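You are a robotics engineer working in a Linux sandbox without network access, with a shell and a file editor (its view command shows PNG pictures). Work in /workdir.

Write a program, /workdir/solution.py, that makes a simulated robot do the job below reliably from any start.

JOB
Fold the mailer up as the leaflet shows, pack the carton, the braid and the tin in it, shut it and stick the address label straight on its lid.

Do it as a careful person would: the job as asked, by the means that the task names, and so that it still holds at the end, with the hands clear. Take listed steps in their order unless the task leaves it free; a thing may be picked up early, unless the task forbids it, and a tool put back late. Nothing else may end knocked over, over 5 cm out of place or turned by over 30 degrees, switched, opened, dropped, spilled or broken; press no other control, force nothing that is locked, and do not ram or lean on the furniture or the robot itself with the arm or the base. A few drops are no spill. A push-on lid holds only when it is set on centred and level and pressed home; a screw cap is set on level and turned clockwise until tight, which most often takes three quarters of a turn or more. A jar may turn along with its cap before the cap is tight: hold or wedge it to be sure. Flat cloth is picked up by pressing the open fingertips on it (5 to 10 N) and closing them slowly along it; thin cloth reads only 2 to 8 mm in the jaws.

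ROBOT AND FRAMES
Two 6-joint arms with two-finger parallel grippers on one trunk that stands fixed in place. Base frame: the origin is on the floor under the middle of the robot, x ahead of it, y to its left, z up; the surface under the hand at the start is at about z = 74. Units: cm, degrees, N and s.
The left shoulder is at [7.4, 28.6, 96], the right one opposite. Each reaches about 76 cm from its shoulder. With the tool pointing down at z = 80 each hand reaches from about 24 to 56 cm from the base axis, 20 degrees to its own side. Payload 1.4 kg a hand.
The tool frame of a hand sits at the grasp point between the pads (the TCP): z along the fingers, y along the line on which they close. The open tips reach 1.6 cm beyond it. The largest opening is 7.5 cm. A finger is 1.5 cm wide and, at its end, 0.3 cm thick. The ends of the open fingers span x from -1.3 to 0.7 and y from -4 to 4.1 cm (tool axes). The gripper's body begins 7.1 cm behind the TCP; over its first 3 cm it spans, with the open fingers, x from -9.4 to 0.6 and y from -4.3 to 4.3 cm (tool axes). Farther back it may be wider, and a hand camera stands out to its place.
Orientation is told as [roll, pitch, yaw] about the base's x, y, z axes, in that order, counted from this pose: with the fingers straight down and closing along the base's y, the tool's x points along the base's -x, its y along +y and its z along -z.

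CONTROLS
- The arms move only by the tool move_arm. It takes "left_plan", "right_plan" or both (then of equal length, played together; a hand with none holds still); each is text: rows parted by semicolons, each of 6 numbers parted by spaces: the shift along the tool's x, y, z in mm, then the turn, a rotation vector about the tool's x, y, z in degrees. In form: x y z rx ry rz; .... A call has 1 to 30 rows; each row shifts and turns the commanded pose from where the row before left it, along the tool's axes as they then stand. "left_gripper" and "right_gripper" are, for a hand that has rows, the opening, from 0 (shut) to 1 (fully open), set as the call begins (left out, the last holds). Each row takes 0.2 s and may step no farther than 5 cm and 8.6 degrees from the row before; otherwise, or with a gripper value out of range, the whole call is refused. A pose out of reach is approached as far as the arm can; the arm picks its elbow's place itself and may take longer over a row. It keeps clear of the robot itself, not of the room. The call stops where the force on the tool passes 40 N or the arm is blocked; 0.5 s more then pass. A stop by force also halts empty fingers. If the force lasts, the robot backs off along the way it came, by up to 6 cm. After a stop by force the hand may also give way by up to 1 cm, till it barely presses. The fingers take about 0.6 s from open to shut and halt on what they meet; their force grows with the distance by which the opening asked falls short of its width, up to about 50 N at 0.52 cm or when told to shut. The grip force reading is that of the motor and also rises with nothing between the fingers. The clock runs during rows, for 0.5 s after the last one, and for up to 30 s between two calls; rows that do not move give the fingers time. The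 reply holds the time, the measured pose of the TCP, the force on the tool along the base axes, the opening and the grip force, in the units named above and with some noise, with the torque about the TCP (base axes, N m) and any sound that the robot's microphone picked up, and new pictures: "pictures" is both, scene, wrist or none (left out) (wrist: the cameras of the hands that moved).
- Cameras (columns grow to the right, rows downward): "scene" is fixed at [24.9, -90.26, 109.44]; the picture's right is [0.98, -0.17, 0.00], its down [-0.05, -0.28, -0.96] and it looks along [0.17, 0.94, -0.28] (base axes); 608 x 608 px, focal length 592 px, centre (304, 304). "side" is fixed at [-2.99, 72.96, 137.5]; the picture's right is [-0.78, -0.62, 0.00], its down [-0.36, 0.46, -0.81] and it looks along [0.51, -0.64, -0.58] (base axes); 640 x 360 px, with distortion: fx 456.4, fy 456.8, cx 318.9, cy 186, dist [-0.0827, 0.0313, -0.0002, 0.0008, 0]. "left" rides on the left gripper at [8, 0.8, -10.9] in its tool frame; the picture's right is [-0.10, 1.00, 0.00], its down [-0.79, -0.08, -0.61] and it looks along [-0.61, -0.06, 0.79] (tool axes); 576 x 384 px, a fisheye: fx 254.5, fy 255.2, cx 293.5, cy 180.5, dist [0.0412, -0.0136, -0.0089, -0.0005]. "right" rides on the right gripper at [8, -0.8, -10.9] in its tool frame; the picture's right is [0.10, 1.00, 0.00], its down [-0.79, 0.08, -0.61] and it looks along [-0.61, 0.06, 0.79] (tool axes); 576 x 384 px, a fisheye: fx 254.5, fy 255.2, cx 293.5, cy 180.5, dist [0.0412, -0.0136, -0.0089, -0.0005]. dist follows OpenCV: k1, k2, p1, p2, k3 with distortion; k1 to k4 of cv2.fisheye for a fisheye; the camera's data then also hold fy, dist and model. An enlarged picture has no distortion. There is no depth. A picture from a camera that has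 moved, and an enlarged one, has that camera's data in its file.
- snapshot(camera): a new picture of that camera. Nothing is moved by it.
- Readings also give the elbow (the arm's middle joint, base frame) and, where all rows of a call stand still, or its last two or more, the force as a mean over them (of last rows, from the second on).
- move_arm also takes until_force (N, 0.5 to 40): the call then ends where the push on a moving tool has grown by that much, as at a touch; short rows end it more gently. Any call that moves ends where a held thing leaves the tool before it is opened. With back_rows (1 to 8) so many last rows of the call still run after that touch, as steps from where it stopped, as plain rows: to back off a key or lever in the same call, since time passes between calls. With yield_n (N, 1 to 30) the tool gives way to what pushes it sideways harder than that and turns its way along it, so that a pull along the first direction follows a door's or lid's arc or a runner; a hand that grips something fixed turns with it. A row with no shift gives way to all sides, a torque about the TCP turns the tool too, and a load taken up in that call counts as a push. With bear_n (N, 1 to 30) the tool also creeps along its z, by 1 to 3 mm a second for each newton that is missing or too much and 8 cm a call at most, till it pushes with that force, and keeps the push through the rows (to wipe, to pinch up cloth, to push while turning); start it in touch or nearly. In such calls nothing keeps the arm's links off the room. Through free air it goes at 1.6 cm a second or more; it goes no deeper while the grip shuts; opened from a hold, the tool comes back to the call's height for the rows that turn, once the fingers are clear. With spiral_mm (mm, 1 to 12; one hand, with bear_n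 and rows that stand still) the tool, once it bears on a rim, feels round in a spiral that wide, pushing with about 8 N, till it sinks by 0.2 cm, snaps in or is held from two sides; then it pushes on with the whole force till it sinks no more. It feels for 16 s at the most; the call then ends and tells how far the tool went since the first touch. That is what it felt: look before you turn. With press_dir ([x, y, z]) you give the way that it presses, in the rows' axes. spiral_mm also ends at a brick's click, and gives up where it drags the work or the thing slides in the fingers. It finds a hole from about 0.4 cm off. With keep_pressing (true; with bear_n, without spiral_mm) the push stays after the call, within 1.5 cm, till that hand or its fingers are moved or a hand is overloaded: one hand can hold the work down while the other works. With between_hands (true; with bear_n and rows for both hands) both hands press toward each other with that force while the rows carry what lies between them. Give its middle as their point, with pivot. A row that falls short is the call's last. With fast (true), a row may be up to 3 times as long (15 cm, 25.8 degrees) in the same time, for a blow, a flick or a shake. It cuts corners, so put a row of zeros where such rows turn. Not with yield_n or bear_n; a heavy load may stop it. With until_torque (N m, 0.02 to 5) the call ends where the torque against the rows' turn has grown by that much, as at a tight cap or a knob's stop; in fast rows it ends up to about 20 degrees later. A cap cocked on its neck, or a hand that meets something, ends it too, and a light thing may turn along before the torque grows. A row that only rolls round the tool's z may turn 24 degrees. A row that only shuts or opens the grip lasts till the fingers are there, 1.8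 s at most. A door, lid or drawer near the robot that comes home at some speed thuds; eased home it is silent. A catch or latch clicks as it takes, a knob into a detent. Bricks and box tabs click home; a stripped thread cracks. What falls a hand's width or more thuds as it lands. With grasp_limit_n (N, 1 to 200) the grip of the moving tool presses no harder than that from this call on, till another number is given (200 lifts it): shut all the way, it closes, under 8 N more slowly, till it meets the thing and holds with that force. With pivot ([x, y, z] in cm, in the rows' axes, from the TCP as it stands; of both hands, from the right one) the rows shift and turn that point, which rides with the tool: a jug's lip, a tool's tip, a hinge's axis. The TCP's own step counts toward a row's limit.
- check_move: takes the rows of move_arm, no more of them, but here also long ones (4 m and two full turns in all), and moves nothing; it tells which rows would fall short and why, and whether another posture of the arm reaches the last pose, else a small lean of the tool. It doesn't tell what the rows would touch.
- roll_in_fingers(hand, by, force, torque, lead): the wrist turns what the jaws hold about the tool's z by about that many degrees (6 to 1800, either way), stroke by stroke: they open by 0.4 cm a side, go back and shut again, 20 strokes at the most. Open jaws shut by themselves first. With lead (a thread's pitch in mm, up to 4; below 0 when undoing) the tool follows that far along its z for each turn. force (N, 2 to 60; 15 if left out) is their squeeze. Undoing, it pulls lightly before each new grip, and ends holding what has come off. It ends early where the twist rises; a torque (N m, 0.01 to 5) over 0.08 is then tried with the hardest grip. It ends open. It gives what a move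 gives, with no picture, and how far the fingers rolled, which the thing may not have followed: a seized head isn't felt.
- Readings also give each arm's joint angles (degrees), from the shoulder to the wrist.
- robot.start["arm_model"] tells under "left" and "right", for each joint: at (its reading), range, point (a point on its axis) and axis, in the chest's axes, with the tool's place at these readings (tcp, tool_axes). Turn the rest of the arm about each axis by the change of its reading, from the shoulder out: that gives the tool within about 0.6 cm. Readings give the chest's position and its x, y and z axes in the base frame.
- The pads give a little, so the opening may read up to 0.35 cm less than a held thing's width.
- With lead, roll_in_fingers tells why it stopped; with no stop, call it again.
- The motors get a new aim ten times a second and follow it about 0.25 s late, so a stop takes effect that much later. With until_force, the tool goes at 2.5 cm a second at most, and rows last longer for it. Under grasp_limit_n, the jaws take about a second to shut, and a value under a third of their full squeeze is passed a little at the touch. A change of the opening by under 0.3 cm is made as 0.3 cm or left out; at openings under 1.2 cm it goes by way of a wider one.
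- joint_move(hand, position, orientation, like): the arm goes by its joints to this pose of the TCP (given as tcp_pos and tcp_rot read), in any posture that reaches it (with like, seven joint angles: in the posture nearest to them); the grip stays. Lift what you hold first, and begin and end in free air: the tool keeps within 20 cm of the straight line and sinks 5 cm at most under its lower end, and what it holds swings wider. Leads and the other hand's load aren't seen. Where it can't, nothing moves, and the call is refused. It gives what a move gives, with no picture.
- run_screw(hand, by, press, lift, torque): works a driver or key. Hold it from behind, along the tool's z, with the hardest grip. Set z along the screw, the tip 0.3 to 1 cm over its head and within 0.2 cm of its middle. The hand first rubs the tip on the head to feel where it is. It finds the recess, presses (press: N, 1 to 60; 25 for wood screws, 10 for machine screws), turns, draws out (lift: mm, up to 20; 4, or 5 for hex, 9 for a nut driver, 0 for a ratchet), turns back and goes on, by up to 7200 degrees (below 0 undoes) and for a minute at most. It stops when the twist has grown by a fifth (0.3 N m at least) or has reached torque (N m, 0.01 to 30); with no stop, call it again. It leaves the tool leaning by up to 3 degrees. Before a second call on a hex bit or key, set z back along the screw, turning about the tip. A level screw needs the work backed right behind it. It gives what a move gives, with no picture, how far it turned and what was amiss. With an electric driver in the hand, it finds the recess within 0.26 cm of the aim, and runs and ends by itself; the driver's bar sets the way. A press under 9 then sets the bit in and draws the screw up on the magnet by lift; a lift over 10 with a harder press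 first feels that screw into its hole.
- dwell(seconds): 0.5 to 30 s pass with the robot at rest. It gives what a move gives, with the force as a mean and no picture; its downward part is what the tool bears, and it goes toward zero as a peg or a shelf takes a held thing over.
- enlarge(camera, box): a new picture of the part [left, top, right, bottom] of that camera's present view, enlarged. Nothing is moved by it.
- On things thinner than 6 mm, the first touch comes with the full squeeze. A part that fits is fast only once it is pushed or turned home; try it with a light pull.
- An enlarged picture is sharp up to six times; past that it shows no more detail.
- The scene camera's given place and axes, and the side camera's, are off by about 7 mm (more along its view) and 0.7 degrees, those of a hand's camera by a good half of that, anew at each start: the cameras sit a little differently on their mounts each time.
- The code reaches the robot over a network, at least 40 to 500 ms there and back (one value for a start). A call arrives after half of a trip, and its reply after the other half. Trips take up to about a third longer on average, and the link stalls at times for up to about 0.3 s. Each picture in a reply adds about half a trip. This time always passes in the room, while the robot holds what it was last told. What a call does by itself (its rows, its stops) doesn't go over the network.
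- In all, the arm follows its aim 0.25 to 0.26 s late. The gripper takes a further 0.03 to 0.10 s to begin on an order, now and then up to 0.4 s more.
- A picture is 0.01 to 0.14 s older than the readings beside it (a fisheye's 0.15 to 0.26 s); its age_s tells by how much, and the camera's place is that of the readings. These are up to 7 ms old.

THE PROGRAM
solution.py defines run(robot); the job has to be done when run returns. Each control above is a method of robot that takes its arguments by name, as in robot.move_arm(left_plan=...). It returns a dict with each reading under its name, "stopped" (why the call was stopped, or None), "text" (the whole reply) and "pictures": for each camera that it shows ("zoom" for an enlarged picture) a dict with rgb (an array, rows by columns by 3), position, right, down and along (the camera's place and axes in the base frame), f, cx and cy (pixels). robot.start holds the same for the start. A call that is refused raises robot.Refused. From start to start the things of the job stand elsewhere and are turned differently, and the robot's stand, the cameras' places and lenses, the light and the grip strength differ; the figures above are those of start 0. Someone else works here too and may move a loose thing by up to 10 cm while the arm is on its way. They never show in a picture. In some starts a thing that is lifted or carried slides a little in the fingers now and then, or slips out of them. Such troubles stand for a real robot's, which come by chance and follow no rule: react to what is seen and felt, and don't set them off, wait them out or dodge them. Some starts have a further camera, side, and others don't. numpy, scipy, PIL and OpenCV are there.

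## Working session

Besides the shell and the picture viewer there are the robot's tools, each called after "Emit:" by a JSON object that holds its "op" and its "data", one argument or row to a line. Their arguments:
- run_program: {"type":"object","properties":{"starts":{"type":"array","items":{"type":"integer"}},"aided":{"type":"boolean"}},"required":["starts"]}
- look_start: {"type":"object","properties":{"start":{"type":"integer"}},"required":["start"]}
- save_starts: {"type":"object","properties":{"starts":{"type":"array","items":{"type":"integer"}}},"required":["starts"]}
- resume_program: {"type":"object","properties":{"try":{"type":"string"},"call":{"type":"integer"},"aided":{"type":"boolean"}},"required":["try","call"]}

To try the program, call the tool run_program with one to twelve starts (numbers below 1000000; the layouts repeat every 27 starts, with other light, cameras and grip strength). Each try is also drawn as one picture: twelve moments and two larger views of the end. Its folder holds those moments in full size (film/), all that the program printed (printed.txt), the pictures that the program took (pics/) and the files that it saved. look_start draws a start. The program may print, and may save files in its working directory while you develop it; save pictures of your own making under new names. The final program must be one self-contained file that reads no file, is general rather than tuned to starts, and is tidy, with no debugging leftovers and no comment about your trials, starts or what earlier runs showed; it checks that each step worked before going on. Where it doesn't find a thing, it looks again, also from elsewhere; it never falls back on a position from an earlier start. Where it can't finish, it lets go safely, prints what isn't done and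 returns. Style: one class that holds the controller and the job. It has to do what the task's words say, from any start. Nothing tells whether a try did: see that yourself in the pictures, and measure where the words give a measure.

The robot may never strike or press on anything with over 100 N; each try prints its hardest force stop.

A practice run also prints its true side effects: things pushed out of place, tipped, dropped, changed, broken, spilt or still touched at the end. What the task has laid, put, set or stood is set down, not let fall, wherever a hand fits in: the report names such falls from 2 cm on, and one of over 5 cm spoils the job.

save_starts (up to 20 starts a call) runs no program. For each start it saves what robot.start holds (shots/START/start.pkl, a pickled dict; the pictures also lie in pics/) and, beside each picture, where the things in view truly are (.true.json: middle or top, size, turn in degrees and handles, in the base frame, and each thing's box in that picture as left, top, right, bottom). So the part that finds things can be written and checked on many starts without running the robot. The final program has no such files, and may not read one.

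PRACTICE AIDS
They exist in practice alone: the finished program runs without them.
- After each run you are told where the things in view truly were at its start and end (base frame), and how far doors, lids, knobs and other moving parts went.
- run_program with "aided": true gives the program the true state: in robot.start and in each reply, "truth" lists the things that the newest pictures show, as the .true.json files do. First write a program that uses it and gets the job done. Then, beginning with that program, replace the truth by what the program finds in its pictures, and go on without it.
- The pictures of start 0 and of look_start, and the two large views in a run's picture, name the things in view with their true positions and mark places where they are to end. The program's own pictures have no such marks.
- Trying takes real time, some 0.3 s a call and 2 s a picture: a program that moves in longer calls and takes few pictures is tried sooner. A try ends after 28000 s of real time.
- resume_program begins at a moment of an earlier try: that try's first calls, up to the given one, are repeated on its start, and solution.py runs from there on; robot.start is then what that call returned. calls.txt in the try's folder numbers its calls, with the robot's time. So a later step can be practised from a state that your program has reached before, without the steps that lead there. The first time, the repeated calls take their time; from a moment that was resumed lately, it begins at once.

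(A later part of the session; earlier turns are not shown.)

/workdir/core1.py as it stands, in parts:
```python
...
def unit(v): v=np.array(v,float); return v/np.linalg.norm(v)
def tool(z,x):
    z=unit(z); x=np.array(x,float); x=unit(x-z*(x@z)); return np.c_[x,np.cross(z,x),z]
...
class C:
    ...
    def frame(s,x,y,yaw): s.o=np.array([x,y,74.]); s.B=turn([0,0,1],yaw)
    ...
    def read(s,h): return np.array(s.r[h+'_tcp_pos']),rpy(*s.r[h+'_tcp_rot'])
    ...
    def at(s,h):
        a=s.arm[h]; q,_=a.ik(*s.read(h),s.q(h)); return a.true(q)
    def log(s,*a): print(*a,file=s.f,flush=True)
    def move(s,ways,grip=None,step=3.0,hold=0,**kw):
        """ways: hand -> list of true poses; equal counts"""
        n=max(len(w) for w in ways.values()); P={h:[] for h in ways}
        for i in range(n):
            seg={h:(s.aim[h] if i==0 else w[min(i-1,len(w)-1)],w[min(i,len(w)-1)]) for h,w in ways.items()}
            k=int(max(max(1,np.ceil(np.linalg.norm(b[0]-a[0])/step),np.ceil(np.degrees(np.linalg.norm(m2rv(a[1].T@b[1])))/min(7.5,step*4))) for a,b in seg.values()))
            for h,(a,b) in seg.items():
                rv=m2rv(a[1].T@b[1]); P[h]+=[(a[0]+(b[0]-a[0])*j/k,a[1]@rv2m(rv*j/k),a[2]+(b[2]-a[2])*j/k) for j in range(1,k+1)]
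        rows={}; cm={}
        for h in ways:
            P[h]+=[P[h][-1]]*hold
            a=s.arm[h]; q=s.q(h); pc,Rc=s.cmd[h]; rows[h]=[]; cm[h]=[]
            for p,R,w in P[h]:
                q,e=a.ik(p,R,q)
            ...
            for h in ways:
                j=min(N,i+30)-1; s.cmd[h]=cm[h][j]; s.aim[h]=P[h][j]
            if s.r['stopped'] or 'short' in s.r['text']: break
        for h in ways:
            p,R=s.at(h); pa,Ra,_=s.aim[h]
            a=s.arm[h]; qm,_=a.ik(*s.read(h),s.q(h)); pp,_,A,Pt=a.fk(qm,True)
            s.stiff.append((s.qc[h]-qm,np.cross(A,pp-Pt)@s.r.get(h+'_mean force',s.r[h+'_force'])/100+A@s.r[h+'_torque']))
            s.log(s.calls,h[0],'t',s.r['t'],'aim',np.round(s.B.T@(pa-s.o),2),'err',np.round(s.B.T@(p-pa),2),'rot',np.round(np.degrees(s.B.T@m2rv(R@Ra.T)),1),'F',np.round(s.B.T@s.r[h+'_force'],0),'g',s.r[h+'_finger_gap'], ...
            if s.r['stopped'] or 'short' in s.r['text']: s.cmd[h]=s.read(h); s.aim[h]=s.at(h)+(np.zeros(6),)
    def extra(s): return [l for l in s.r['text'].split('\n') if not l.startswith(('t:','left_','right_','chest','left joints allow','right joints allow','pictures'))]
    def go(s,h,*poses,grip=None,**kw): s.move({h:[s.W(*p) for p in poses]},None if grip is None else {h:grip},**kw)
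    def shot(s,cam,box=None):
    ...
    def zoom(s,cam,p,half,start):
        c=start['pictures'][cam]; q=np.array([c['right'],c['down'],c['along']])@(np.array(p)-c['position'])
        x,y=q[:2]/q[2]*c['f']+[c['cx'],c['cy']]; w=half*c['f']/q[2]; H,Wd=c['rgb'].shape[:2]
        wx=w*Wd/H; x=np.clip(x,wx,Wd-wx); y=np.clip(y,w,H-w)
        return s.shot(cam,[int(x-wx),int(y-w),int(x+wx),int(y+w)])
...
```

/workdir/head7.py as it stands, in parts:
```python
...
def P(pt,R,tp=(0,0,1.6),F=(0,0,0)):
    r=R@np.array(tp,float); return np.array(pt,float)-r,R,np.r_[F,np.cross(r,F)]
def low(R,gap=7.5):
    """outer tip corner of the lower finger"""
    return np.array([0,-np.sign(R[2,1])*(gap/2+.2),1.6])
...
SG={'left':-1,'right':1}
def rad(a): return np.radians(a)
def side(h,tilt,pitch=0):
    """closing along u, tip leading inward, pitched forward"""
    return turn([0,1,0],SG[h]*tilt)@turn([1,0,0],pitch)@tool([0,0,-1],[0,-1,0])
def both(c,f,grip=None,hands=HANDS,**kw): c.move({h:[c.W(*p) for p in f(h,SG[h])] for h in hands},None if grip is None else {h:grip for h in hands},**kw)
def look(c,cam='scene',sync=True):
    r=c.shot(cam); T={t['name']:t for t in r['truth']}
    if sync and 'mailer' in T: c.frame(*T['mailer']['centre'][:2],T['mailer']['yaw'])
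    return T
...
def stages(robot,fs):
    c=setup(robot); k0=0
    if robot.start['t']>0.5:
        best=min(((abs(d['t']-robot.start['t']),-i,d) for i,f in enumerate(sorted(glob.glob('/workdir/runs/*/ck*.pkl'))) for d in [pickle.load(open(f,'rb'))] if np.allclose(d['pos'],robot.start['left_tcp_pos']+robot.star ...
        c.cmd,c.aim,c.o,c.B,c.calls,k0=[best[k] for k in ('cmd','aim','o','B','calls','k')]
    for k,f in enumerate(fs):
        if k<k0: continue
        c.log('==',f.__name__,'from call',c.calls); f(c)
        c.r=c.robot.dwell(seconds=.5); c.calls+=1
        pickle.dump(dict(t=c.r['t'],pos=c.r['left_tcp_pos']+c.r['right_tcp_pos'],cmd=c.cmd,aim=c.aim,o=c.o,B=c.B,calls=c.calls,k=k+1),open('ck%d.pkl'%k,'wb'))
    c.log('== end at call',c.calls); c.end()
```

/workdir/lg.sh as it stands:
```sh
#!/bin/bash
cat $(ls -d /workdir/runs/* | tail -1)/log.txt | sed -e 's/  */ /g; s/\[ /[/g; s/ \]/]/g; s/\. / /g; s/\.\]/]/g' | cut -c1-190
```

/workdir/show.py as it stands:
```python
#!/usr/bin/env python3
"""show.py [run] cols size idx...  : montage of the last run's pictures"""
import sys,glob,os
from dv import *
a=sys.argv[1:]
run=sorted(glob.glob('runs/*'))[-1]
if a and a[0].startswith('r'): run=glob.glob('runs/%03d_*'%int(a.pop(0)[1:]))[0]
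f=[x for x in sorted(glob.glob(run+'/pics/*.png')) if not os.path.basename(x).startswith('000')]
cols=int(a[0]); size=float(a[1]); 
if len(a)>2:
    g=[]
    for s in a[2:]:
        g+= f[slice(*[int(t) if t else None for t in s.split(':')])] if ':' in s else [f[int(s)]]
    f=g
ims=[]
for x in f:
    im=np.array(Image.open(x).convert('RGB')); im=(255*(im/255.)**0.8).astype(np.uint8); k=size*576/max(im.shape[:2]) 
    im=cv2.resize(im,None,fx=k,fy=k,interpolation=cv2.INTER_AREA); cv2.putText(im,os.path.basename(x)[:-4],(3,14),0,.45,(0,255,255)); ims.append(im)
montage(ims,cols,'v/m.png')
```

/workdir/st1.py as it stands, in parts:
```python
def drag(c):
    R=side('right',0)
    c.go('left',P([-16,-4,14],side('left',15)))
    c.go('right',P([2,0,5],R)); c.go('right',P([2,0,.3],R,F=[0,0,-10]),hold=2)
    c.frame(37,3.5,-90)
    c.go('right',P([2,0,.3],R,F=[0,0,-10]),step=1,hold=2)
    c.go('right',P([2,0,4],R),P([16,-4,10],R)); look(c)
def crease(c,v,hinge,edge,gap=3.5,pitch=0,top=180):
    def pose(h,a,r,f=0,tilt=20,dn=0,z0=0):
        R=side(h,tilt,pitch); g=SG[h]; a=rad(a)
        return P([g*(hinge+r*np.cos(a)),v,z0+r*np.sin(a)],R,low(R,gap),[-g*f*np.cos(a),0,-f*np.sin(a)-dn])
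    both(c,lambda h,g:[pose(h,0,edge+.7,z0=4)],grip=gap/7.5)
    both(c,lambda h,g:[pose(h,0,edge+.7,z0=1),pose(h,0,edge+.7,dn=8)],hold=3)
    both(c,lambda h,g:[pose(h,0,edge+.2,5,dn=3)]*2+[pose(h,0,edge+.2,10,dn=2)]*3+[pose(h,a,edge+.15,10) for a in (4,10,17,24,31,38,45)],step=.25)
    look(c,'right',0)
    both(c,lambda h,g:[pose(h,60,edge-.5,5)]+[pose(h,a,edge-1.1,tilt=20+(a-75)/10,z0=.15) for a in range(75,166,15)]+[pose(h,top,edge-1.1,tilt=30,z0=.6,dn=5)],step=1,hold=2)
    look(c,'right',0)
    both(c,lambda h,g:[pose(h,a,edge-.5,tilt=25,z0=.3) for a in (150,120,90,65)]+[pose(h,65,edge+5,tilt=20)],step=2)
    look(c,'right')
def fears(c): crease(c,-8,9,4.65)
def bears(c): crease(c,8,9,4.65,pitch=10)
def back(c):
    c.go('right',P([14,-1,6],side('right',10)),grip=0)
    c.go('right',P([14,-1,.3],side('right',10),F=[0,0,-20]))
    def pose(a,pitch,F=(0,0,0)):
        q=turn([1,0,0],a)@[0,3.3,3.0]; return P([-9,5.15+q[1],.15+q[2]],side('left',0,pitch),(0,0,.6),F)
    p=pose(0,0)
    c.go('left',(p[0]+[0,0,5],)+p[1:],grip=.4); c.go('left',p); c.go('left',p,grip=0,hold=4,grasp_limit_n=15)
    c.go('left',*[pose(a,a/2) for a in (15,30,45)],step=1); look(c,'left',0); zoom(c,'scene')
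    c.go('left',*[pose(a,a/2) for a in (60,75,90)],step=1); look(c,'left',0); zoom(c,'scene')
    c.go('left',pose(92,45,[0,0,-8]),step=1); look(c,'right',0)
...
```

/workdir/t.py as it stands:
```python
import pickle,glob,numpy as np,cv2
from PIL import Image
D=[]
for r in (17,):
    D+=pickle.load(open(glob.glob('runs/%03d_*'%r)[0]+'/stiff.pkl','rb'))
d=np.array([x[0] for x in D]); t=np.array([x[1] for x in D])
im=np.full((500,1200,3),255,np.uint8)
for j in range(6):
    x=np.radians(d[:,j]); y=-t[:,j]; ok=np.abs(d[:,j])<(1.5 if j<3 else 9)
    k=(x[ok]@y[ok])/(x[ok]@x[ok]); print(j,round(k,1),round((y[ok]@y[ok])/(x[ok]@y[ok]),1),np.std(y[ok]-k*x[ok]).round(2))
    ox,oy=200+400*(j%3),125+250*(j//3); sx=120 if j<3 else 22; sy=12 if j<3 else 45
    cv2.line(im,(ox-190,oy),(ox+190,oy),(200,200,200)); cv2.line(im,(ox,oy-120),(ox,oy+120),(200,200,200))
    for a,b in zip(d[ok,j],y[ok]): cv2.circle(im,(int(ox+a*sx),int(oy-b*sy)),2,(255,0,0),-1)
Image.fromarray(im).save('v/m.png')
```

```bash
cd /workdir && ./lg.sh | sed 's/ t [0-9.]* / /; s/ g [0-9.]*//'; sed -i 's/for r in (15,16)/for r in (17,)/' t.py; python3 t.py
```

```text
== stiff from call 0
1 r aim [20 -9 4.6] err [-0.14 0.11 0.04] rot [0.1 0 -0.4] F [-2 -1 2] 
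2 r aim [20 -9 2.6] err [0.19 0.02 0.05] rot [0.1 0 -0.3] F [-0 -0 2] 
3 r aim [20 -9 2.1] err [0.22 0.07 0.07] rot [0.1 0 -0.3] F [0 -1 2] 
4 r aim [20 -9 1.8] err [0.17 0.11 0.07] rot [0.2 0 -0.2] F [-0 0 2] 
5 r aim [20 -9 1.6] err [0.21 0.01 0.01] rot [-0 0 -0.2] F [1 -3 2] 
6 r aim [20 -9 1.4] err [0.19 0.05 0.14] rot [0.1 0 -0.2] F [-0 -0 6] 
7 r aim [20 -9 1.1] err [0.18 0.02 0.38] rot [-0.2 -0.1 -0.2] F [1 -0 16] 
8 r aim [20 -9 0.6] err [0.22 -0.36 0.67] rot [-1 -0.4 -0.1] F [2 2 29] 
9 r aim [21 -9 0.6] err [-0.5 -0.27 0.69] rot [-1.2 1.4 -0.5] F [-3 4 30] 
10 r aim [22 -9 0.6] err [-1.34 -0.18 0.76] rot [-1.3 3.7 -1.1] F [-4 3 27] 
11 r aim [20 -9 0.6] err [0.21 -0.29 0.76] rot [-0.8 -0.4 0] F [2 2 29] 
12 r aim [18.5 -9 0.6] err [1.45 -0.28 0.76] rot [-0.7 -4 1.1] F [6 3 29] 
13 r aim [20 -9 0.6] err [0.25 -0.28 0.77] rot [-0.8 -1 0.2] F [-1 3 30] 
14 r aim [20 -8 0.6] err [0.24 -1.01 0.79] rot [-2.5 -0.7 0.2] F [1 -0 28] 
15 r aim [20 -7 0.6] err [0.26 -1.74 0.9] rot [-4.3 -0.6 -0] F [0 -3 21] 
16 r aim [20 -9 0.6] err [0.2 -0.26 0.78] rot [-1.1 -0.5 0.2] F [2 3 27] 
17 r aim [20 -10.5 0.6] err [0.18 0.94 0.67] rot [1.7 -0.6 0.4] F [2 7 30] 
18 r aim [20 -9 0.6] err [0.24 -0.3 0.72] rot [-1.2 -0.9 0.2] F [-0 1 29] 
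19 r aim [20 -9 1.1] err [0.17 -0.02 0.37] rot [-0.2 -0.6 0.2] F [-1 4 18] 
20 r aim [20 -9 1.6] err [0.16 -0.01 0] rot [0.1 -0.5 0.2] F [-0 3 -0] 
21 r aim [20 -9 2.1] err [0.17 0.03 -0.17] rot [0.1 -0.4 0.1] F [-0 -0 -3] 
22 r aim [20 -9 13.6] err [0.16 -0.03 0.06] rot [-0 -0.4 0] F [-1 2 -2] 
23 l aim [-19.64 10.45 4.36] err [-0.06 -0.12 0.05] rot [-0.1 0.2 0.4] F [-0 -1 2] 
24 l aim [-19.64 10.45 2.36] err [-0.06 -0.14 -0.06] rot [-0.3 0.2 0.4] F [-1 -0 1] 
25 l aim [-19.64 10.45 1.86] err [-0.06 -0.13 0.06] rot [-0.3 0.2 0.4] F [0 -1 2] 
26 l aim [-19.64 10.45 1.56] err [-0.03 -0.11 0.02] rot [-0.3 0.2 0.4] F [-0 -2 2] 
27 l aim [-19.64 10.45 1.36] err [-0.03 -0.12 0.17] rot [-0.4 -0.2 0.4] F [-2 -4 8] 
28 l aim [-19.64 10.45 1.16] err [0.01 -0.14 0.32] rot [-0.5 -0.3 0.3] F [-4 -5 12] 
29 l aim [-19.64 10.45 0.86] err [-0.01 -0.16 0.55] rot [-0.6 -0.8 0.3] F [-8 -8 22] 
30 l aim [-19.64 10.45 0.36] err [-0.02 -0.3 0.77] rot [-1 -1.3 0.2] F [-14 -9 31] 
31 l aim [-18.64 10.45 0.36] err [-0.67 -0.25 1.12] rot [-0.9 -2.5 -0] F [-5 -1 14] stopped in row 2 (left hand): the force on the tool passed i stopl passed its limit at 50 N (
32 l aim [-17.64 10.45 0.36] err [-1.54 -0.24 1.16] rot [-1.2 -1.6 0.1] F [-4 -3 10] stopped in row 4 (left hand): the force on the tool passed i stopl passed its limit at 45 N 
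33 l aim [-19.64 10.45 0.36] err [0.38 -0.46 0.62] rot [-1.5 -2 0.1] F [-15 -7 33] 
34 l aim [-21.14 10.45 0.36] err [1.53 -0.2 0.95] rot [-1 -5.2 -0.4] F [-3 -4 20] 
35 l aim [-19.64 10.45 0.36] err [0.41 -0.26 1.13] rot [-1 -4.1 -0.4] F [-3 -3 10] stopped in row 4 (left hand): the force on the tool passed i stopl passed its limit at 43 N (t
36 l aim [-19.64 11.45 0.36] err [0.44 -1.23 1.09] rot [-3.5 -3.8 -0.3] F [-5 -1 10] stopped in row 6 (left hand): the force on the tool passed i stopl passed its limit at 41 N 
37 l aim [-19.64 12.45 0.36] err [0.46 -2.18 1.11] rot [-5.6 -4 -0.2] F [-5 -0 9] stopped in row 7 (left hand): the force on the tool passed i stopl passed its limit at 41 N (th
38 l aim [-19.64 10.45 0.36] err [0.45 -0.47 0.63] rot [-1.5 -2.5 -0.3] F [-16 -6 33] 
39 l aim [-19.64 8.95 0.36] err [0.51 1.03 0.97] rot [2.6 -2 -0.2] F [-13 -4 28] 
40 l aim [-19.64 10.45 0.36] err [0.42 -0.44 0.65] rot [-1.5 -2.1 -0.2] F [-13 -10 32] 
41 l aim [-19.64 10.45 0.86] err [0.46 -0.27 0.51] rot [-1.1 -2.1 -0.1] F [-10 -5 24] 
42 l aim [-19.64 10.45 1.36] err [0.44 -0.22 0.12] rot [-0.9 -1.4 -0.1] F [-7 -1 12] 
43 l aim [-19.64 10.45 1.86] err [0.37 -0.14 -0.23] rot [-0.6 -0.7 0] F [0 0 -0] 
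44 l aim [-19.64 10.45 13.36] err [0.23 0.13 -0.38] rot [0.2 0.5 0.1] F [-0 0 -3] 
== drag from call 45
46 r aim [2 -0 5.6] err [0.24 0.32 0.36] rot [0.4 -0.3 0.1] F [3 -5 -0] 
47 r aim [2 -0 2.6] err [0.31 0.28 0.3] rot [0.2 -0.3 -0.1] F [1 -2 2] 
48 r aim [2 -0 1.9] err [0.25 0.18 0.27] rot [0.1 -0.4 0] F [1 -1 2] 
49 r aim [2 -0 1.9] err [0.15 0.25 0.18] rot [0.6 -0.1 0.4] F [3 -4 2] 
50 r aim [2 -0 3.1] err [0.2 0.11 -0.24] rot [0.3 -0.4 0.4] F [1 0 -2] 
51 r aim [2 -0 7.6] err [0.46 0.16 -0.27] rot [0.3 -0.4 0.1] F [0 -1 -2] 
 T [[33.7, 1.6, 74.1], -82.0, 0]
53 r aim [2 -0 5.6] err [0.57 0.02 -0.02] rot [-0.1 -0.5 -0.2] F [-3 6 -1] 
54 r aim [2 -0 2.6] err [0.4 0.15 0.18] rot [0.2 -0.2 -0.2] F [1 -1 2] 
55 r aim [2 -0 1.7] err [0.41 0.1 0.22] rot [0.1 -0.3 -0.1] F [2 -3 4] 
56 r aim [2 -0 1.7] err [0.1 -0.1 0.24] rot [0.2 -0 -0.3] F [2 -7 1] 
57 r aim [2 -0 3.1] err [0.19 -0.08 -0.13] rot [-0.1 -0.1 -0.3] F [-2 5 -1] 
58 r aim [2 -0 7.6] err [0.21 -0.1 -0.15] rot [-0.2 -0.2 -0.2] F [0 -2 -2] 
 T [[34.9, 1.9, 74.2], -83.0, 0]
60 r aim [2 0 5.6] err [0.11 -0.02 0.13] rot [-0.1 -0.5 0.4] F [-4 5 -2] 
61 r aim [2 0 2.6] err [-0 0.11 0.19] rot [0.1 -0.3 0.4] F [1 -1 2] 
62 r aim [2 0 1.8] err [0.18 0.03 0.25] rot [0.1 -0.3 0.2] F [-0 0 2] 
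63 r aim [2 -0 1.8] err [0.31 0.04 0.22] rot [0.5 -0.3 0.5] F [4 -5 1] 
64 r aim [2 -0 3.1] err [0.28 0.12 -0.22] rot [0.2 -0.4 0.2] F [-0 0 -2] 
65 r aim [2 -0 7.6] err [0.28 0.07 -0.22] rot [0.3 -0.4 0.2] F [-1 2 -2] 
 T [[35.0, 2.0, 74.1], -83.0, 0]
== end at call 67
real 83.22402381896973
0 119.4 446.6 1.17
1 297.3 415.4 2.23
2 139.4 494.0 1.43
3 10.5 49.6 0.66
4 10.7 16.6 0.22
5 6.6 16.7 0.09
```

View /workdir/v/m.png

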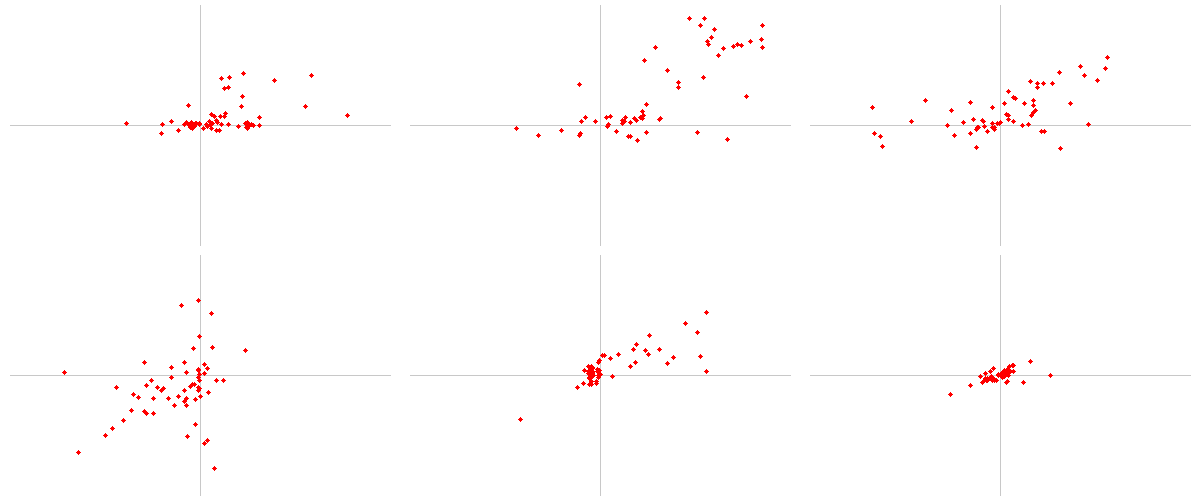

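```bash
cd /workdir
python3 - <<'E'
s=open('core1.py').read()
s=s.replace("            if s.r['stopped'] or 'short' in s.r['text']: s.cmd[h]=s.read(h); s.aim[h]=s.at(h)+(np.zeros(6),)\n","            if s.r['stopped'] or 'short' in s.r['text']: s.cmd[h]=s.read(h); s.aim[h]=s.at(h)+(np.zeros(6),)\n        if (s.r['stopped'] or 'short' in s.r['text']) and not any(k.startswith('until') for k in kw): raise RuntimeError('stopped')\n")
s=s.replace("k=int(max(max(1,np.ceil(np.linalg.norm(b[0]-a[0])/step)","k=int(max(max(1,np.ceil(np.linalg.norm(b[2][:3]-a[2][:3])/3),np.ceil(np.linalg.norm(b[0]-a[0])/step-1e-6)")
open('core1.py','w').write(s)
s=open('head7.py').read()
s=s.replace("c.log('==',f.__name__,'from call',c.calls); f(c)","c.log('==',f.__name__,'from call',c.calls)\n        try: f(c)\n        except RuntimeError as e: c.log('ERR',e); zoom(c,'scene'); break")
open('head7.py','w').write(s)
s=open('st1.py').read()
a=s.index('def drag'); b=s.index('def fears')
s='''def drag(c):
    c.go('left',P([-16,-2,14],side('left',15)))
    goal=np.array([37,3.5,74])
    for k in range(2):
        d=goal-c.o; yaw=np.degrees(np.arctan2(c.B[1,0],c.B[0,0])); dy=-90-yaw
        if np.linalg.norm(d)<.6 and abs(dy)<2: break
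        e=c.B.T@unit(d); R=tool([0,0,-1],-e if e[1]>0 else e); F=e*7 if np.linalg.norm(d)>1 else e*3
        c.go('right',P([0,0,3],R),grip=1); c.go('right',P([0,0,.8],R),P([0,0,.3],R),P([0,0,.3],R,F=[0,0,-8]),P([0,0,.3],R,F=[0,0,-14]),step=.7)
        c.go('right',P([0,0,.3],R,F=F+[0,0,-14]),P(c.B.T@d+[0,0,.3],R,F=F+[0,0,-14]),step=1)
        c.frame(*goal[:2],-90)
        c.go('right',P([0,0,.3],R,F=[0,0,-14]),P([0,0,.3],R,F=[0,0,-14]),step=1)
        c.go('right',P([0,0,.3],R),P([0,0,.8],R),step=.15); c.go('right',P([0,0,6],R)); look(c)
    c.go('right',P([14,-2,10],side('right',10)))
def crease(c,v,hinge,edge,gap=4.5,pitch=0,top=180):
    def pose(h,a,r,f=0,tilt=11,dn=0,z0=0):
        R=side(h,tilt,pitch); g=SG[h]; a=rad(a)
        return P([g*(hinge+r*np.cos(a)),v,z0+r*np.sin(a)],R,low(R,gap),[-g*f*np.cos(a),0,-f*np.sin(a)-dn])
    both(c,lambda h,g:[pose(h,0,edge+.7,z0=4),pose(h,0,edge+.7,z0=1.2)],grip=gap/7.5)
    both(c,lambda h,g:[pose(h,0,edge+.7,z0={'left':-.15,'right':-.35}[h])],hold=1,step=.3)
    both(c,lambda h,g:[pose(h,0,edge+.3,8,z0={'left':-.15,'right':-.35}[h])]*2+[pose(h,a,edge+.2,9) for a in (0,2,4,6,8,10,17,24,31,38,45)],step=.3)
    look(c,'right',0)
    both(c,lambda h,g:[pose(h,60,edge-.5,5,tilt=15)]+[pose(h,a,edge-1.1,tilt=20+(a-75)/6,z0=.15) for a in range(75,166,15)]+[pose(h,top,edge-1.1,tilt=37,z0=.6,dn=3)],step=1,hold=2)
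    look(c,'right',0)
    both(c,lambda h,g:[pose(h,a,edge-.5,tilt=30,z0=.3) for a in (150,120,90,65)]+[pose(h,65,edge+5,tilt=20)],step=2)
    look(c,'right')
'''+s[b:]
s=s.replace("c.go('right',P([14,-1,.3],side('right',10),F=[0,0,-20]))","c.go('right',P([14,-1,1],side('right',10)),P([14,-1,-.3],side('right',10)),step=.6)")
s=s.replace("crease(c,-8,9,4.65)","crease(c,-7.5,9,4.65)")
open('st1.py','w').write(s)
E
cat core1.py head7.py st1.py - > solution.py <<'E'
def run(robot): stages(robot,[drag,fears,bears,back,release])
E
```

```text
(no output)
```

Emit:
{"op": "run_program", "data": {
  "starts": [7],
  "aided": true
}}

```text
start 7: the program ran to its end; ended at 77 s after 53 calls; force stops 0; side effects: parcel right side is still touched; picture: runs/018_start7/film.png
truly, at the start (base frame, cm): mailer middle [33.7, 1.6, 74.1], turned -82.0 degrees; carton middle [42.6, -32.0, 75.2], turned 92.0 degrees; mailer inside top [34.1, 1.6, 74.3], turned -82.0 degrees; braid middle [34.4, -31.8, 75.2], turned 85.0 degrees; tin middle [26.1, -31.6, 75.2], turned 97.0 degrees; address label middle [36.9, 37.2, 81.5], turned -68.0 degrees; mailer front wall middle [25.0, 0.4, 74.1], turned to -0.0 degrees (shut 90.0, open 0.0); mailer left front ear middle [23.7, 11.6, 74.1], turned to -0.0 degrees (shut 90.0, open 0.0); mailer left outer wall middle [32.0, 14.5, 74.1], turned to -0.0 degrees (shut 90.0, open 0.0); mailer left wall top middle [31.5, 18.4, 74.1], turned to 0.0 degrees (shut 90.0, open 0.0); mailer right front ear middle [26.6, -10.7, 74.1], turned to -0.0 degrees (shut 90.0, open 0.0); mailer right wall top middle [36.0, -15.3, 74.1], turned to 0.0 degrees (shut 90.0, open 0.0); mailer right inner wall middle [36.5, -19.1, 74.1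], turned to 0.0 degrees (shut 90.0, open 0.0); mailer back wall middle [42.5, 2.7, 74.1], turned to -0.0 degrees (shut 90.0, open 0.0); mailer right outer wall middle [35.4, -11.3, 74.1], turned to -0.0 degrees (shut 90.0, open 0.0); mailer left back ear middle [40.8, 13.9, 74.1], turned to 0.0 degrees (shut 90.0, open 0.0)
truly, at the end (base frame, cm): mailer middle [35.7, 2.9, 74.2], turned -84.0 degrees; carton middle [42.6, -32.0, 75.2], turned 92.0 degrees; mailer inside top [36.1, 3.0, 74.3], turned -84.0 degrees; braid middle [34.4, -31.8, 75.2], turned 85.0 degrees; tin middle [26.1, -31.6, 75.2], turned 97.0 degrees; address label middle [36.9, 37.2, 81.5], turned -68.0 degrees; mailer right outer wall middle [37.0, -10.0, 74.1], turned to -0.0 degrees (shut 90.0, open 0.0); mailer right wall top middle [37.4, -14.0, 74.1], turned to 0.1 degrees (shut 90.0, open 0.0); mailer right inner wall middle [37.8, -17.8, 74.2], turned to 0.0 degrees (shut 90.0, open 0.0); mailer left outer wall middle [34.5, 15.9, 74.1], turned to -0.0 degrees (shut 90.0, open 0.0); mailer right front ear middle [28.2, -9.1, 74.4], turned to 6.2 degrees (shut 90.0, open 0.0); mailer left front ear middle [26.0, 13.3, 74.4], turned to 6.4 degrees (shut 90.0, open 0.0); mailer left wall top middle [34.1, 19.8, 74.1], turned to 0.0 degrees (shut 90.0, open 0.0); mailer right back ear middle [45.4, -7.4, 74.3], turned to 4.1 degrees (shut 90.0, open 0.0); mailer left back ear middle [43.3, 15.0, 74.3], turned to 4.3 degrees (shut 90.0, open 0.0); mailer front wall middle [27.0, 2.1, 74.2], turned to 0.0 degrees (shut 90.0, open 0.0)
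truly, parts that move: mailer front wall turns from 90 (shut) to 0 (open) degrees: -0 at the start, -0 to 0.1 on the way, 0 at the end; mailer left front ear turns from 90 (shut) to 0 (open) degrees: -0 at the start, -0 to 6.4 on the way, 6.4 at the end; mailer left outer wall turns from 90 (shut) to 0 (open) degrees: -0 at the start, -0 to -0 on the way, -0 at the end; mailer left wall top turns from 90 (shut) to 0 (open) degrees: 0 at the start, 0 to 0 on the way, 0 at the end; mailer right front ear turns from 90 (shut) to 0 (open) degrees: -0 at the start, -0 to 6.2 on the way, 6.2 at the end; mailer right wall top turns from 90 (shut) to 0 (open) degrees: 0 at the start, 0 to 0.1 on the way, 0.1 at the end; mailer right inner wall turns from 90 (shut) to 0 (open) degrees: 0 at the start, 0 to 0 on the way, 0 at the end; mailer back wall turns from 90 (shut) to 0 (open) degrees: -0 at the start, -0 to -0 on the way, -0 at the end
```

```bash
cd /workdir && sed -i "s/ | cut/ -e 's\/ t [0-9.]* \/ \/' | cut/" lg.sh; ./lg.sh; python3 show.py 4 0.6 2:
```

```text
== drag from call 0
1 l aim [-16.41 -2 15.55] err [0.01 0.09 0.02] rot [0.1 0.3 0.2] F [1 2 1] g 7.5 
2 r aim [-0 0 4.6] err [0.31 -0.02 0.1] rot [0.4 -0 -0.2] F [5 -5 1] g 7.5 
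3 r aim [0 0 1.9] err [0.21 -0.06 -0.22] rot [0.3 -0.1 -0.1] F [-0 0 21] g 7.49 
4 r aim [-1.42 3.53 1.9] err [0.8 -1.06 -0.18] rot [-2.8 -1.3 0.5] F [5 -10 19] g 7.49 
5 r aim [0 0 1.9] err [0.94 -1.14 -0.27] rot [-2.9 -1.7 2.2] F [-2 2 21] g 7.49 
6 r aim [0 0 2.4] err [-0.03 -0.08 -0.18] rot [-0.3 0.2 0.4] F [-5 4 -1] g 7.5 
7 r aim [0 0 7.6] err [0.11 -0.16 -0.29] rot [-0.2 0.3 0.4] F [1 0 -2] g 7.5 
 T [[35.5, 2.7, 74.2], -83.0, 0]
9 r aim [0 0 4.6] err [-0 -0.31 -0.23] rot [-0.4 -0.1 -0.3] F [2 -1 -1] g 7.5 
10 r aim [0 0 1.9] err [0.2 -0.12 -0.33] rot [-0 -0.3 -0.3] F [-2 1 23] g 7.49 
11 r aim [-0.61 1.59 1.9] err [0.49 -0.85 -0.2] rot [-1.8 -0.9 -0.2] F [4 -10 15] g 7.49 
12 r aim [0 0 1.9] err [0.65 -0.85 -0.26] rot [-1.8 -1 2.7] F [-4 3 20] g 7.49 
13 r aim [0 0 2.4] err [0.04 -0.09 -0.16] rot [-0.4 0.1 0.3] F [-4 3 -1] g 7.5 
14 r aim [0 0 7.6] err [-0.01 -0.17 -0.16] rot [-0.4 0.1 0.2] F [3 -2 -1] g 7.5 
 T [[35.9, 2.9, 74.2], -83.0, 0]
16 r aim [14.28 -2 11.58] err [0.31 -0.11 -0.03] rot [-0.2 -0.5 -0.2] F [-1 5 -1] g 7.5 
== fears from call 17
18 l aim [-12.25 -7.5 3.24] err [0.04 0.12 0.13] rot [0 -0.1 -0.2] F [-1 -0 3] g 4.5 
18 r aim [12.25 -7.5 3.24] err [0.22 0.18 0.21] rot [0.1 -0 0.2] F [0 0 2] g 4.5 
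19 l aim [-12.25 -7.5 1.89] err [0.05 -0.02 0.22] rot [-0 -0.2 -0.1] F [-1 1 6] g 4.5 
19 r aim [12.25 -7.5 1.69] err [0.25 0.09 0.31] rot [-0 -0 0.1] F [-0 2 8] g 4.48 
20 l aim [-10.33 -7.5 5.47] err [1.91 0.66 0.23] rot [1.2 -5 -0.1] F [-0 1 -2] g 4.5 
20 r aim [10.33 -7.5 5.47] err [-1.51 0.55 -0.07] rot [1 4.9 0.1] F [-0 2 -2] g 4.5 
 T lfe=6.4 rfe=6.2 [[36.0, 2.9, 74.2], -85.0, 0]
22 l aim [-4.46 -7.5 3.35] err [-0.42 -0.06 -0.25] rot [0.1 1 -0.1] F [-1 1 5] g 4.48 
22 r aim [4.46 -7.5 3.35] err [0.52 -0.1 -0.31] rot [-0.3 -0.9 -0.2] F [1 1 5] g 4.48 
 T lfe=6.4 rfe=6.2 [[36.0, 2.9, 74.2], -85.0, 0]
24 l aim [-11.32 -7.5 11.09] err [0.18 -0.03 -0.04] rot [-0.2 -0.3 0] F [-2 -2 -0] g 4.5 
24 r aim [11.32 -7.5 11.09] err [0.14 0.1 -0.07] rot [-0 0.3 -0.1] F [0 -0 -2] g 4.5 
 T lfe=6.4 rfe=6.2 [[36.0, 2.9, 74.2], -85.0, 0]
== bears from call 26
27 l aim [-12.25 7.72 3.21] err [0.12 -0.16 0.15] rot [-0.2 -0.4 -0] F [0 -1 3] g 4.5 
27 r aim [12.25 7.72 3.21] err [0.02 -0.19 0.19] rot [-0.1 0.6 -0] F [-0 -1 3] g 4.5 
28 l aim [-12.25 7.72 1.86] err [0.02 -0.06 0.14] rot [-0.3 -0.3 0] F [-0 -5 5] g 4.5 
28 r aim [12.25 7.72 1.66] err [0.01 -0.12 0.36] rot [-0.2 0.5 -0] F [-1 4 8] g 4.48 
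29 l aim [-10.33 7.72 5.44] err [1.8 -0.16 -0.15] rot [-0.8 -4.6 -1] F [-1 -1 1] g 4.5 
29 r aim [10.33 7.72 5.44] err [-1.66 -0.37 -0.47] rot [-0.8 4.5 0.8] F [1 -2 -1] g 4.5 
 T lbe=4.3 rbe=4.1 [[35.7, 2.9, 74.2], -84.0, 0]
31 l aim [-4.44 7.72 3.33] err [-0.35 -0.11 -0.38] rot [-0.5 1.2 0.3] F [-0 -1 5] g 4.48 
31 r aim [4.44 7.72 3.33] err [0.31 -0.29 -0.31] rot [-0.5 -1.2 0.1] F [1 0 5] g 4.48 
 T lbe=4.3 rbe=4.1 [[35.7, 2.9, 74.2], -84.0, 0]
33 l aim [-11.31 7.72 11.06] err [-0.11 0.16 -0.21] rot [-0.2 -0.4 0] F [0 -1 -3] g 4.5 
33 r aim [11.31 7.72 11.06] err [0.06 -0.1 0.11] rot [-0.2 0.4 -0] F [-1 6 -1] g 4.5 
 T lbe=4.3 rbe=4.1 [[35.7, 2.9, 74.2], -84.0, 0]
== back from call 35
36 r aim [14.28 -1 7.58] err [-0.16 0.01 0.11] rot [-0 0.2 -0.2] F [0 -2 -0] g 0.0 
37 r aim [14.28 -1 1.28] err [0.11 -0 0.48] rot [-0.3 0.3 -0.2] F [1 -0 8] g 0.0 
38 l aim [-9 8.45 8.75] err [-0.02 0.12 0.02] rot [-0 -0.3 -0.3] F [-4 -4 -1] g 3.0 
39 l aim [-9 8.45 3.75] err [-0.04 0.09 -0.1] rot [-0.1 -0.4 -0.2] F [-1 -3 2] g 3.0 
40 l aim [-9 8.45 3.75] err [-0.11 0.06 -0.22] rot [-0.2 -0.2 -0.2] F [0 -0 2] g 0.0 
41 l aim [-9 5.13 5.16] err [-0.09 0.2 -0.29] rot [-0.7 -0.1 -0.1] F [4 4 -2] g 0.0 
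 T lbe=4.3 rbe=4.1 rfe=6.2 [[35.7, 2.9, 74.2], -84.0, 0]
 T lbe=4.3 rbe=4.1 rfe=6.2 [[35.7, 2.9, 74.2], -84.0, 0]
44 l aim [-9 1.73 3.87] err [-0.02 0.01 -0.08] rot [-0.2 -0 -0.1] F [1 0 3] g 0.0 
 T lbe=4.3 lfe=6.4 rbe=4.1 rfe=6.2 [[35.7, 2.9, 74.2], -84.0, 0]
 T lbe=4.3 lfe=6.4 rbe=4.1 rfe=6.2 [[35.7, 2.9, 74.2], -84.0, 0]
47 l aim [-9 1.61 3.77] err [-0.87 -1.39 -1.23] rot [-3.7 2 -1.1] F [-0 1 2] g 0.0 
 T lbe=4.3 lfe=6.4 rbe=4.1 rfe=6.2 [[35.7, 2.9, 74.2], -84.0, 0]
== release from call 49
50 l aim [-9 1.61 3.77] err [-0.9 -1.41 -1.32] rot [-3.8 2.1 -1] F [-1 -0 2] g 3.0 
 T lbe=4.3 lfe=6.4 rbe=4.1 rfe=6.2 [[35.7, 2.9, 74.2], -84.0, 0]
52 l aim [-9 -4.04 9.42] err [-0.26 1.76 -2.48] rot [-1.6 0.5 -0.7] F [3 2 -2] g 3.0 leftrm can: row 3 (row 3: the arm would meet the robot's body; short by 2.7 cm and 2
ERR stopped
 T lbe=4.3 lfe=6.4 rbe=4.1 rfe=6.2 [[35.7, 2.9, 74.2], -84.0, 0]
== end at call 53
real 98.55503582954407
```

View /workdir/v/m.png

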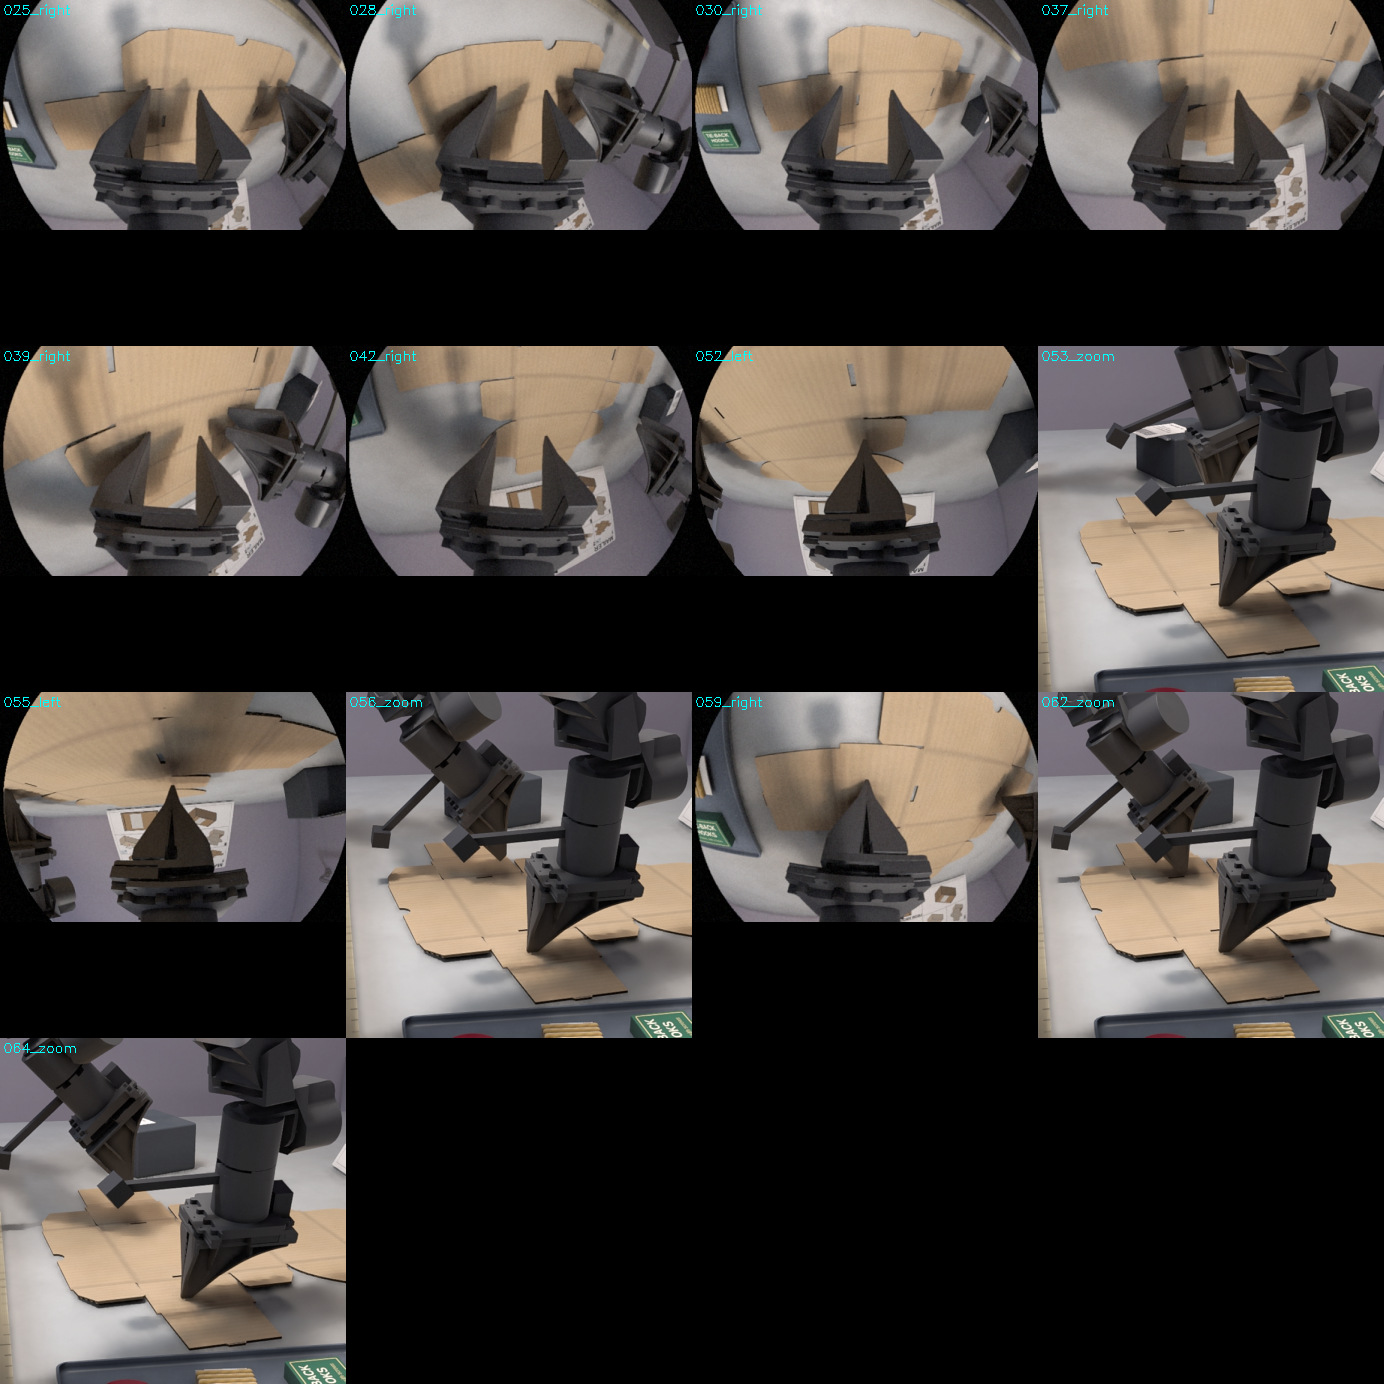

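```bash
cd /workdir && cat core1.py head7.py st1.py - > solution.py <<'E'
def trial(c,v,gap,tilt,pitch,angles,f=9,follow=0,hinge=9,edge=4.65):
    def pose(h,a,r,f=0,z0=0):
        R=side(h,tilt-follow*a,pitch); g=SG[h]; a=rad(a)
        tp=low(side(h,10),gap) if gap else -low(side(h,10),0)*[1,1,-1]*1+[0,0,0]
        return P([g*(hinge+r*np.cos(a)),v,z0+r*np.sin(a)],R,tp,[-g*f*np.cos(a),0,-f*np.sin(a)])
    o=.2 if gap else 0
    Z={'left':-.15,'right':-.35}
    both(c,lambda h,g:[pose(h,0,edge+.5+o,z0=4),pose(h,0,edge+.5+o,z0=1.2)],grip=gap/7.5)
    both(c,lambda h,g:[pose(h,0,edge+.5+o,z0=Z[h])],hold=1,step=.3)
    both(c,lambda h,g:[pose(h,0,edge+.1+o,f,z0=Z[h])]*2+[pose(h,a,edge+o,f) for a in (0,2,4)],step=.3)
    for a in angles:
        both(c,lambda h,g:[pose(h,a,edge+o,f)],step=.3); look(c,'right',0)
    both(c,lambda h,g:[pose(h,a,edge+o),pose(h,a,edge+1.5),pose(h,0,edge+1.5,z0=4)],step=1); look(c,'right')
def a1(c): trial(c,-7.5,4.5,11,0,(8,13,18))
def a2(c): trial(c,-7.5,4.5,11,0,(20,32,45))
def a3(c): trial(c,8,0,0,10,(8,16,24,35),follow=.5)
def run(robot): stages(robot,[drag,a1,a2,a3])
E
```

```text
(no output)
```

Emit:
{"op": "resume_program", "data": {
  "try": "018_start7",
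  "call": 17,
  "aided": true
}}

```text
start 7: the program ran to its end; ended at 68 s after 38 calls; force stops 0; side effects: none; picture: runs/019_start7/film.png
truly, at the start (base frame, cm): mailer middle [33.7, 1.6, 74.1], turned -82.0 degrees; carton middle [42.6, -32.0, 75.2], turned 92.0 degrees; mailer inside top [34.1, 1.6, 74.3], turned -82.0 degrees; braid middle [34.4, -31.8, 75.2], turned 85.0 degrees; tin middle [26.1, -31.6, 75.2], turned 97.0 degrees; address label middle [36.9, 37.2, 81.5], turned -68.0 degrees; mailer front wall middle [25.0, 0.4, 74.1], turned to -0.0 degrees (shut 90.0, open 0.0); mailer left front ear middle [23.7, 11.6, 74.1], turned to -0.0 degrees (shut 90.0, open 0.0); mailer left outer wall middle [32.0, 14.5, 74.1], turned to -0.0 degrees (shut 90.0, open 0.0); mailer left wall top middle [31.5, 18.4, 74.1], turned to 0.0 degrees (shut 90.0, open 0.0); mailer right front ear middle [26.6, -10.7, 74.1], turned to -0.0 degrees (shut 90.0, open 0.0); mailer right wall top middle [36.0, -15.3, 74.1], turned to 0.0 degrees (shut 90.0, open 0.0); mailer right inner wall middle [36.5, -19.1, 74.1], turned to 0.0 degrees (shut 90.0, open 0.0); mailer back wall middle [42.5, 2.7, 74.1], turned to -0.0 degrees (shut 90.0, open 0.0); mailer right outer wall middle [35.4, -11.3, 74.1], turned to -0.0 degrees (shut 90.0, open 0.0); mailer left back ear middle [40.8, 13.9, 74.1], turned to 0.0 degrees (shut 90.0, open 0.0)
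truly, at the end (base frame, cm): mailer middle [36.1, 2.6, 74.2], turned -82.0 degrees; carton middle [42.6, -32.0, 75.2], turned 92.0 degrees; mailer inside top [36.5, 2.7, 74.3], turned -82.0 degrees; braid middle [34.4, -31.8, 75.2], turned 85.0 degrees; tin middle [26.1, -31.6, 75.2], turned 97.0 degrees; address label middle [36.9, 37.2, 81.5], turned -68.0 degrees; mailer right back ear middle [46.2, -7.3, 74.2], turned to 0.1 degrees (shut 90.0, open 0.0); mailer left back ear middle [43.1, 15.0, 74.2], turned to 0.2 degrees (shut 90.0, open 0.0); mailer left wall top middle [33.8, 19.4, 74.2], turned to 0.0 degrees (shut 90.0, open 0.0); mailer left outer wall middle [34.3, 15.5, 74.2], turned to 0.1 degrees (shut 90.0, open 0.0); mailer right outer wall middle [37.9, -10.3, 74.2], turned to 0.2 degrees (shut 90.0, open 0.0); mailer right wall top middle [38.5, -14.2, 74.2], turned to 0.2 degrees (shut 90.0, open 0.0); mailer left inner wall middle [33.2, 23.3, 74.2], turned to 0.0 degrees (shut 90.0, open 0.0); mailer right inner wall middle [39.0, -18.1, 74.2], turned to 0.2 degrees (shut 90.0, open 0.0); mailer right lid wing middle [54.8, -5.8, 74.2], turned to 0.3 degrees (shut 90.0, open 0.0); mailer left lid wing middle [51.8, 15.8, 74.2], turned to 0.2 degrees (shut 90.0, open 0.0)
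truly, parts that move: mailer front wall turns from 90 (shut) to 0 (open) degrees: -0 at the start, -0.1 to 0.1 on the way, -0 at the end; mailer left front ear turns from 90 (shut) to 0 (open) degrees: -0 at the start, -0 to 69.6 on the way, 33 at the end; mailer left outer wall turns from 90 (shut) to 0 (open) degrees: -0 at the start, -0 to 0.1 on the way, 0.1 at the end; mailer left wall top turns from 90 (shut) to 0 (open) degrees: 0 at the start, 0 to 0 on the way, 0 at the end; mailer right front ear turns from 90 (shut) to 0 (open) degrees: -0 at the start, -0 to 44.9 on the way, 19.3 at the end; mailer right wall top turns from 90 (shut) to 0 (open) degrees: 0 at the start, 0 to 0.2 on the way, 0.2 at the end; mailer right inner wall turns from 90 (shut) to 0 (open) degrees: 0 at the start, 0 to 0.2 on the way, 0.2 at the end; mailer back wall turns from 90 (shut) to 0 (open) degrees: -0 at the start, -0 to -0 on the way, -0 at the end
```

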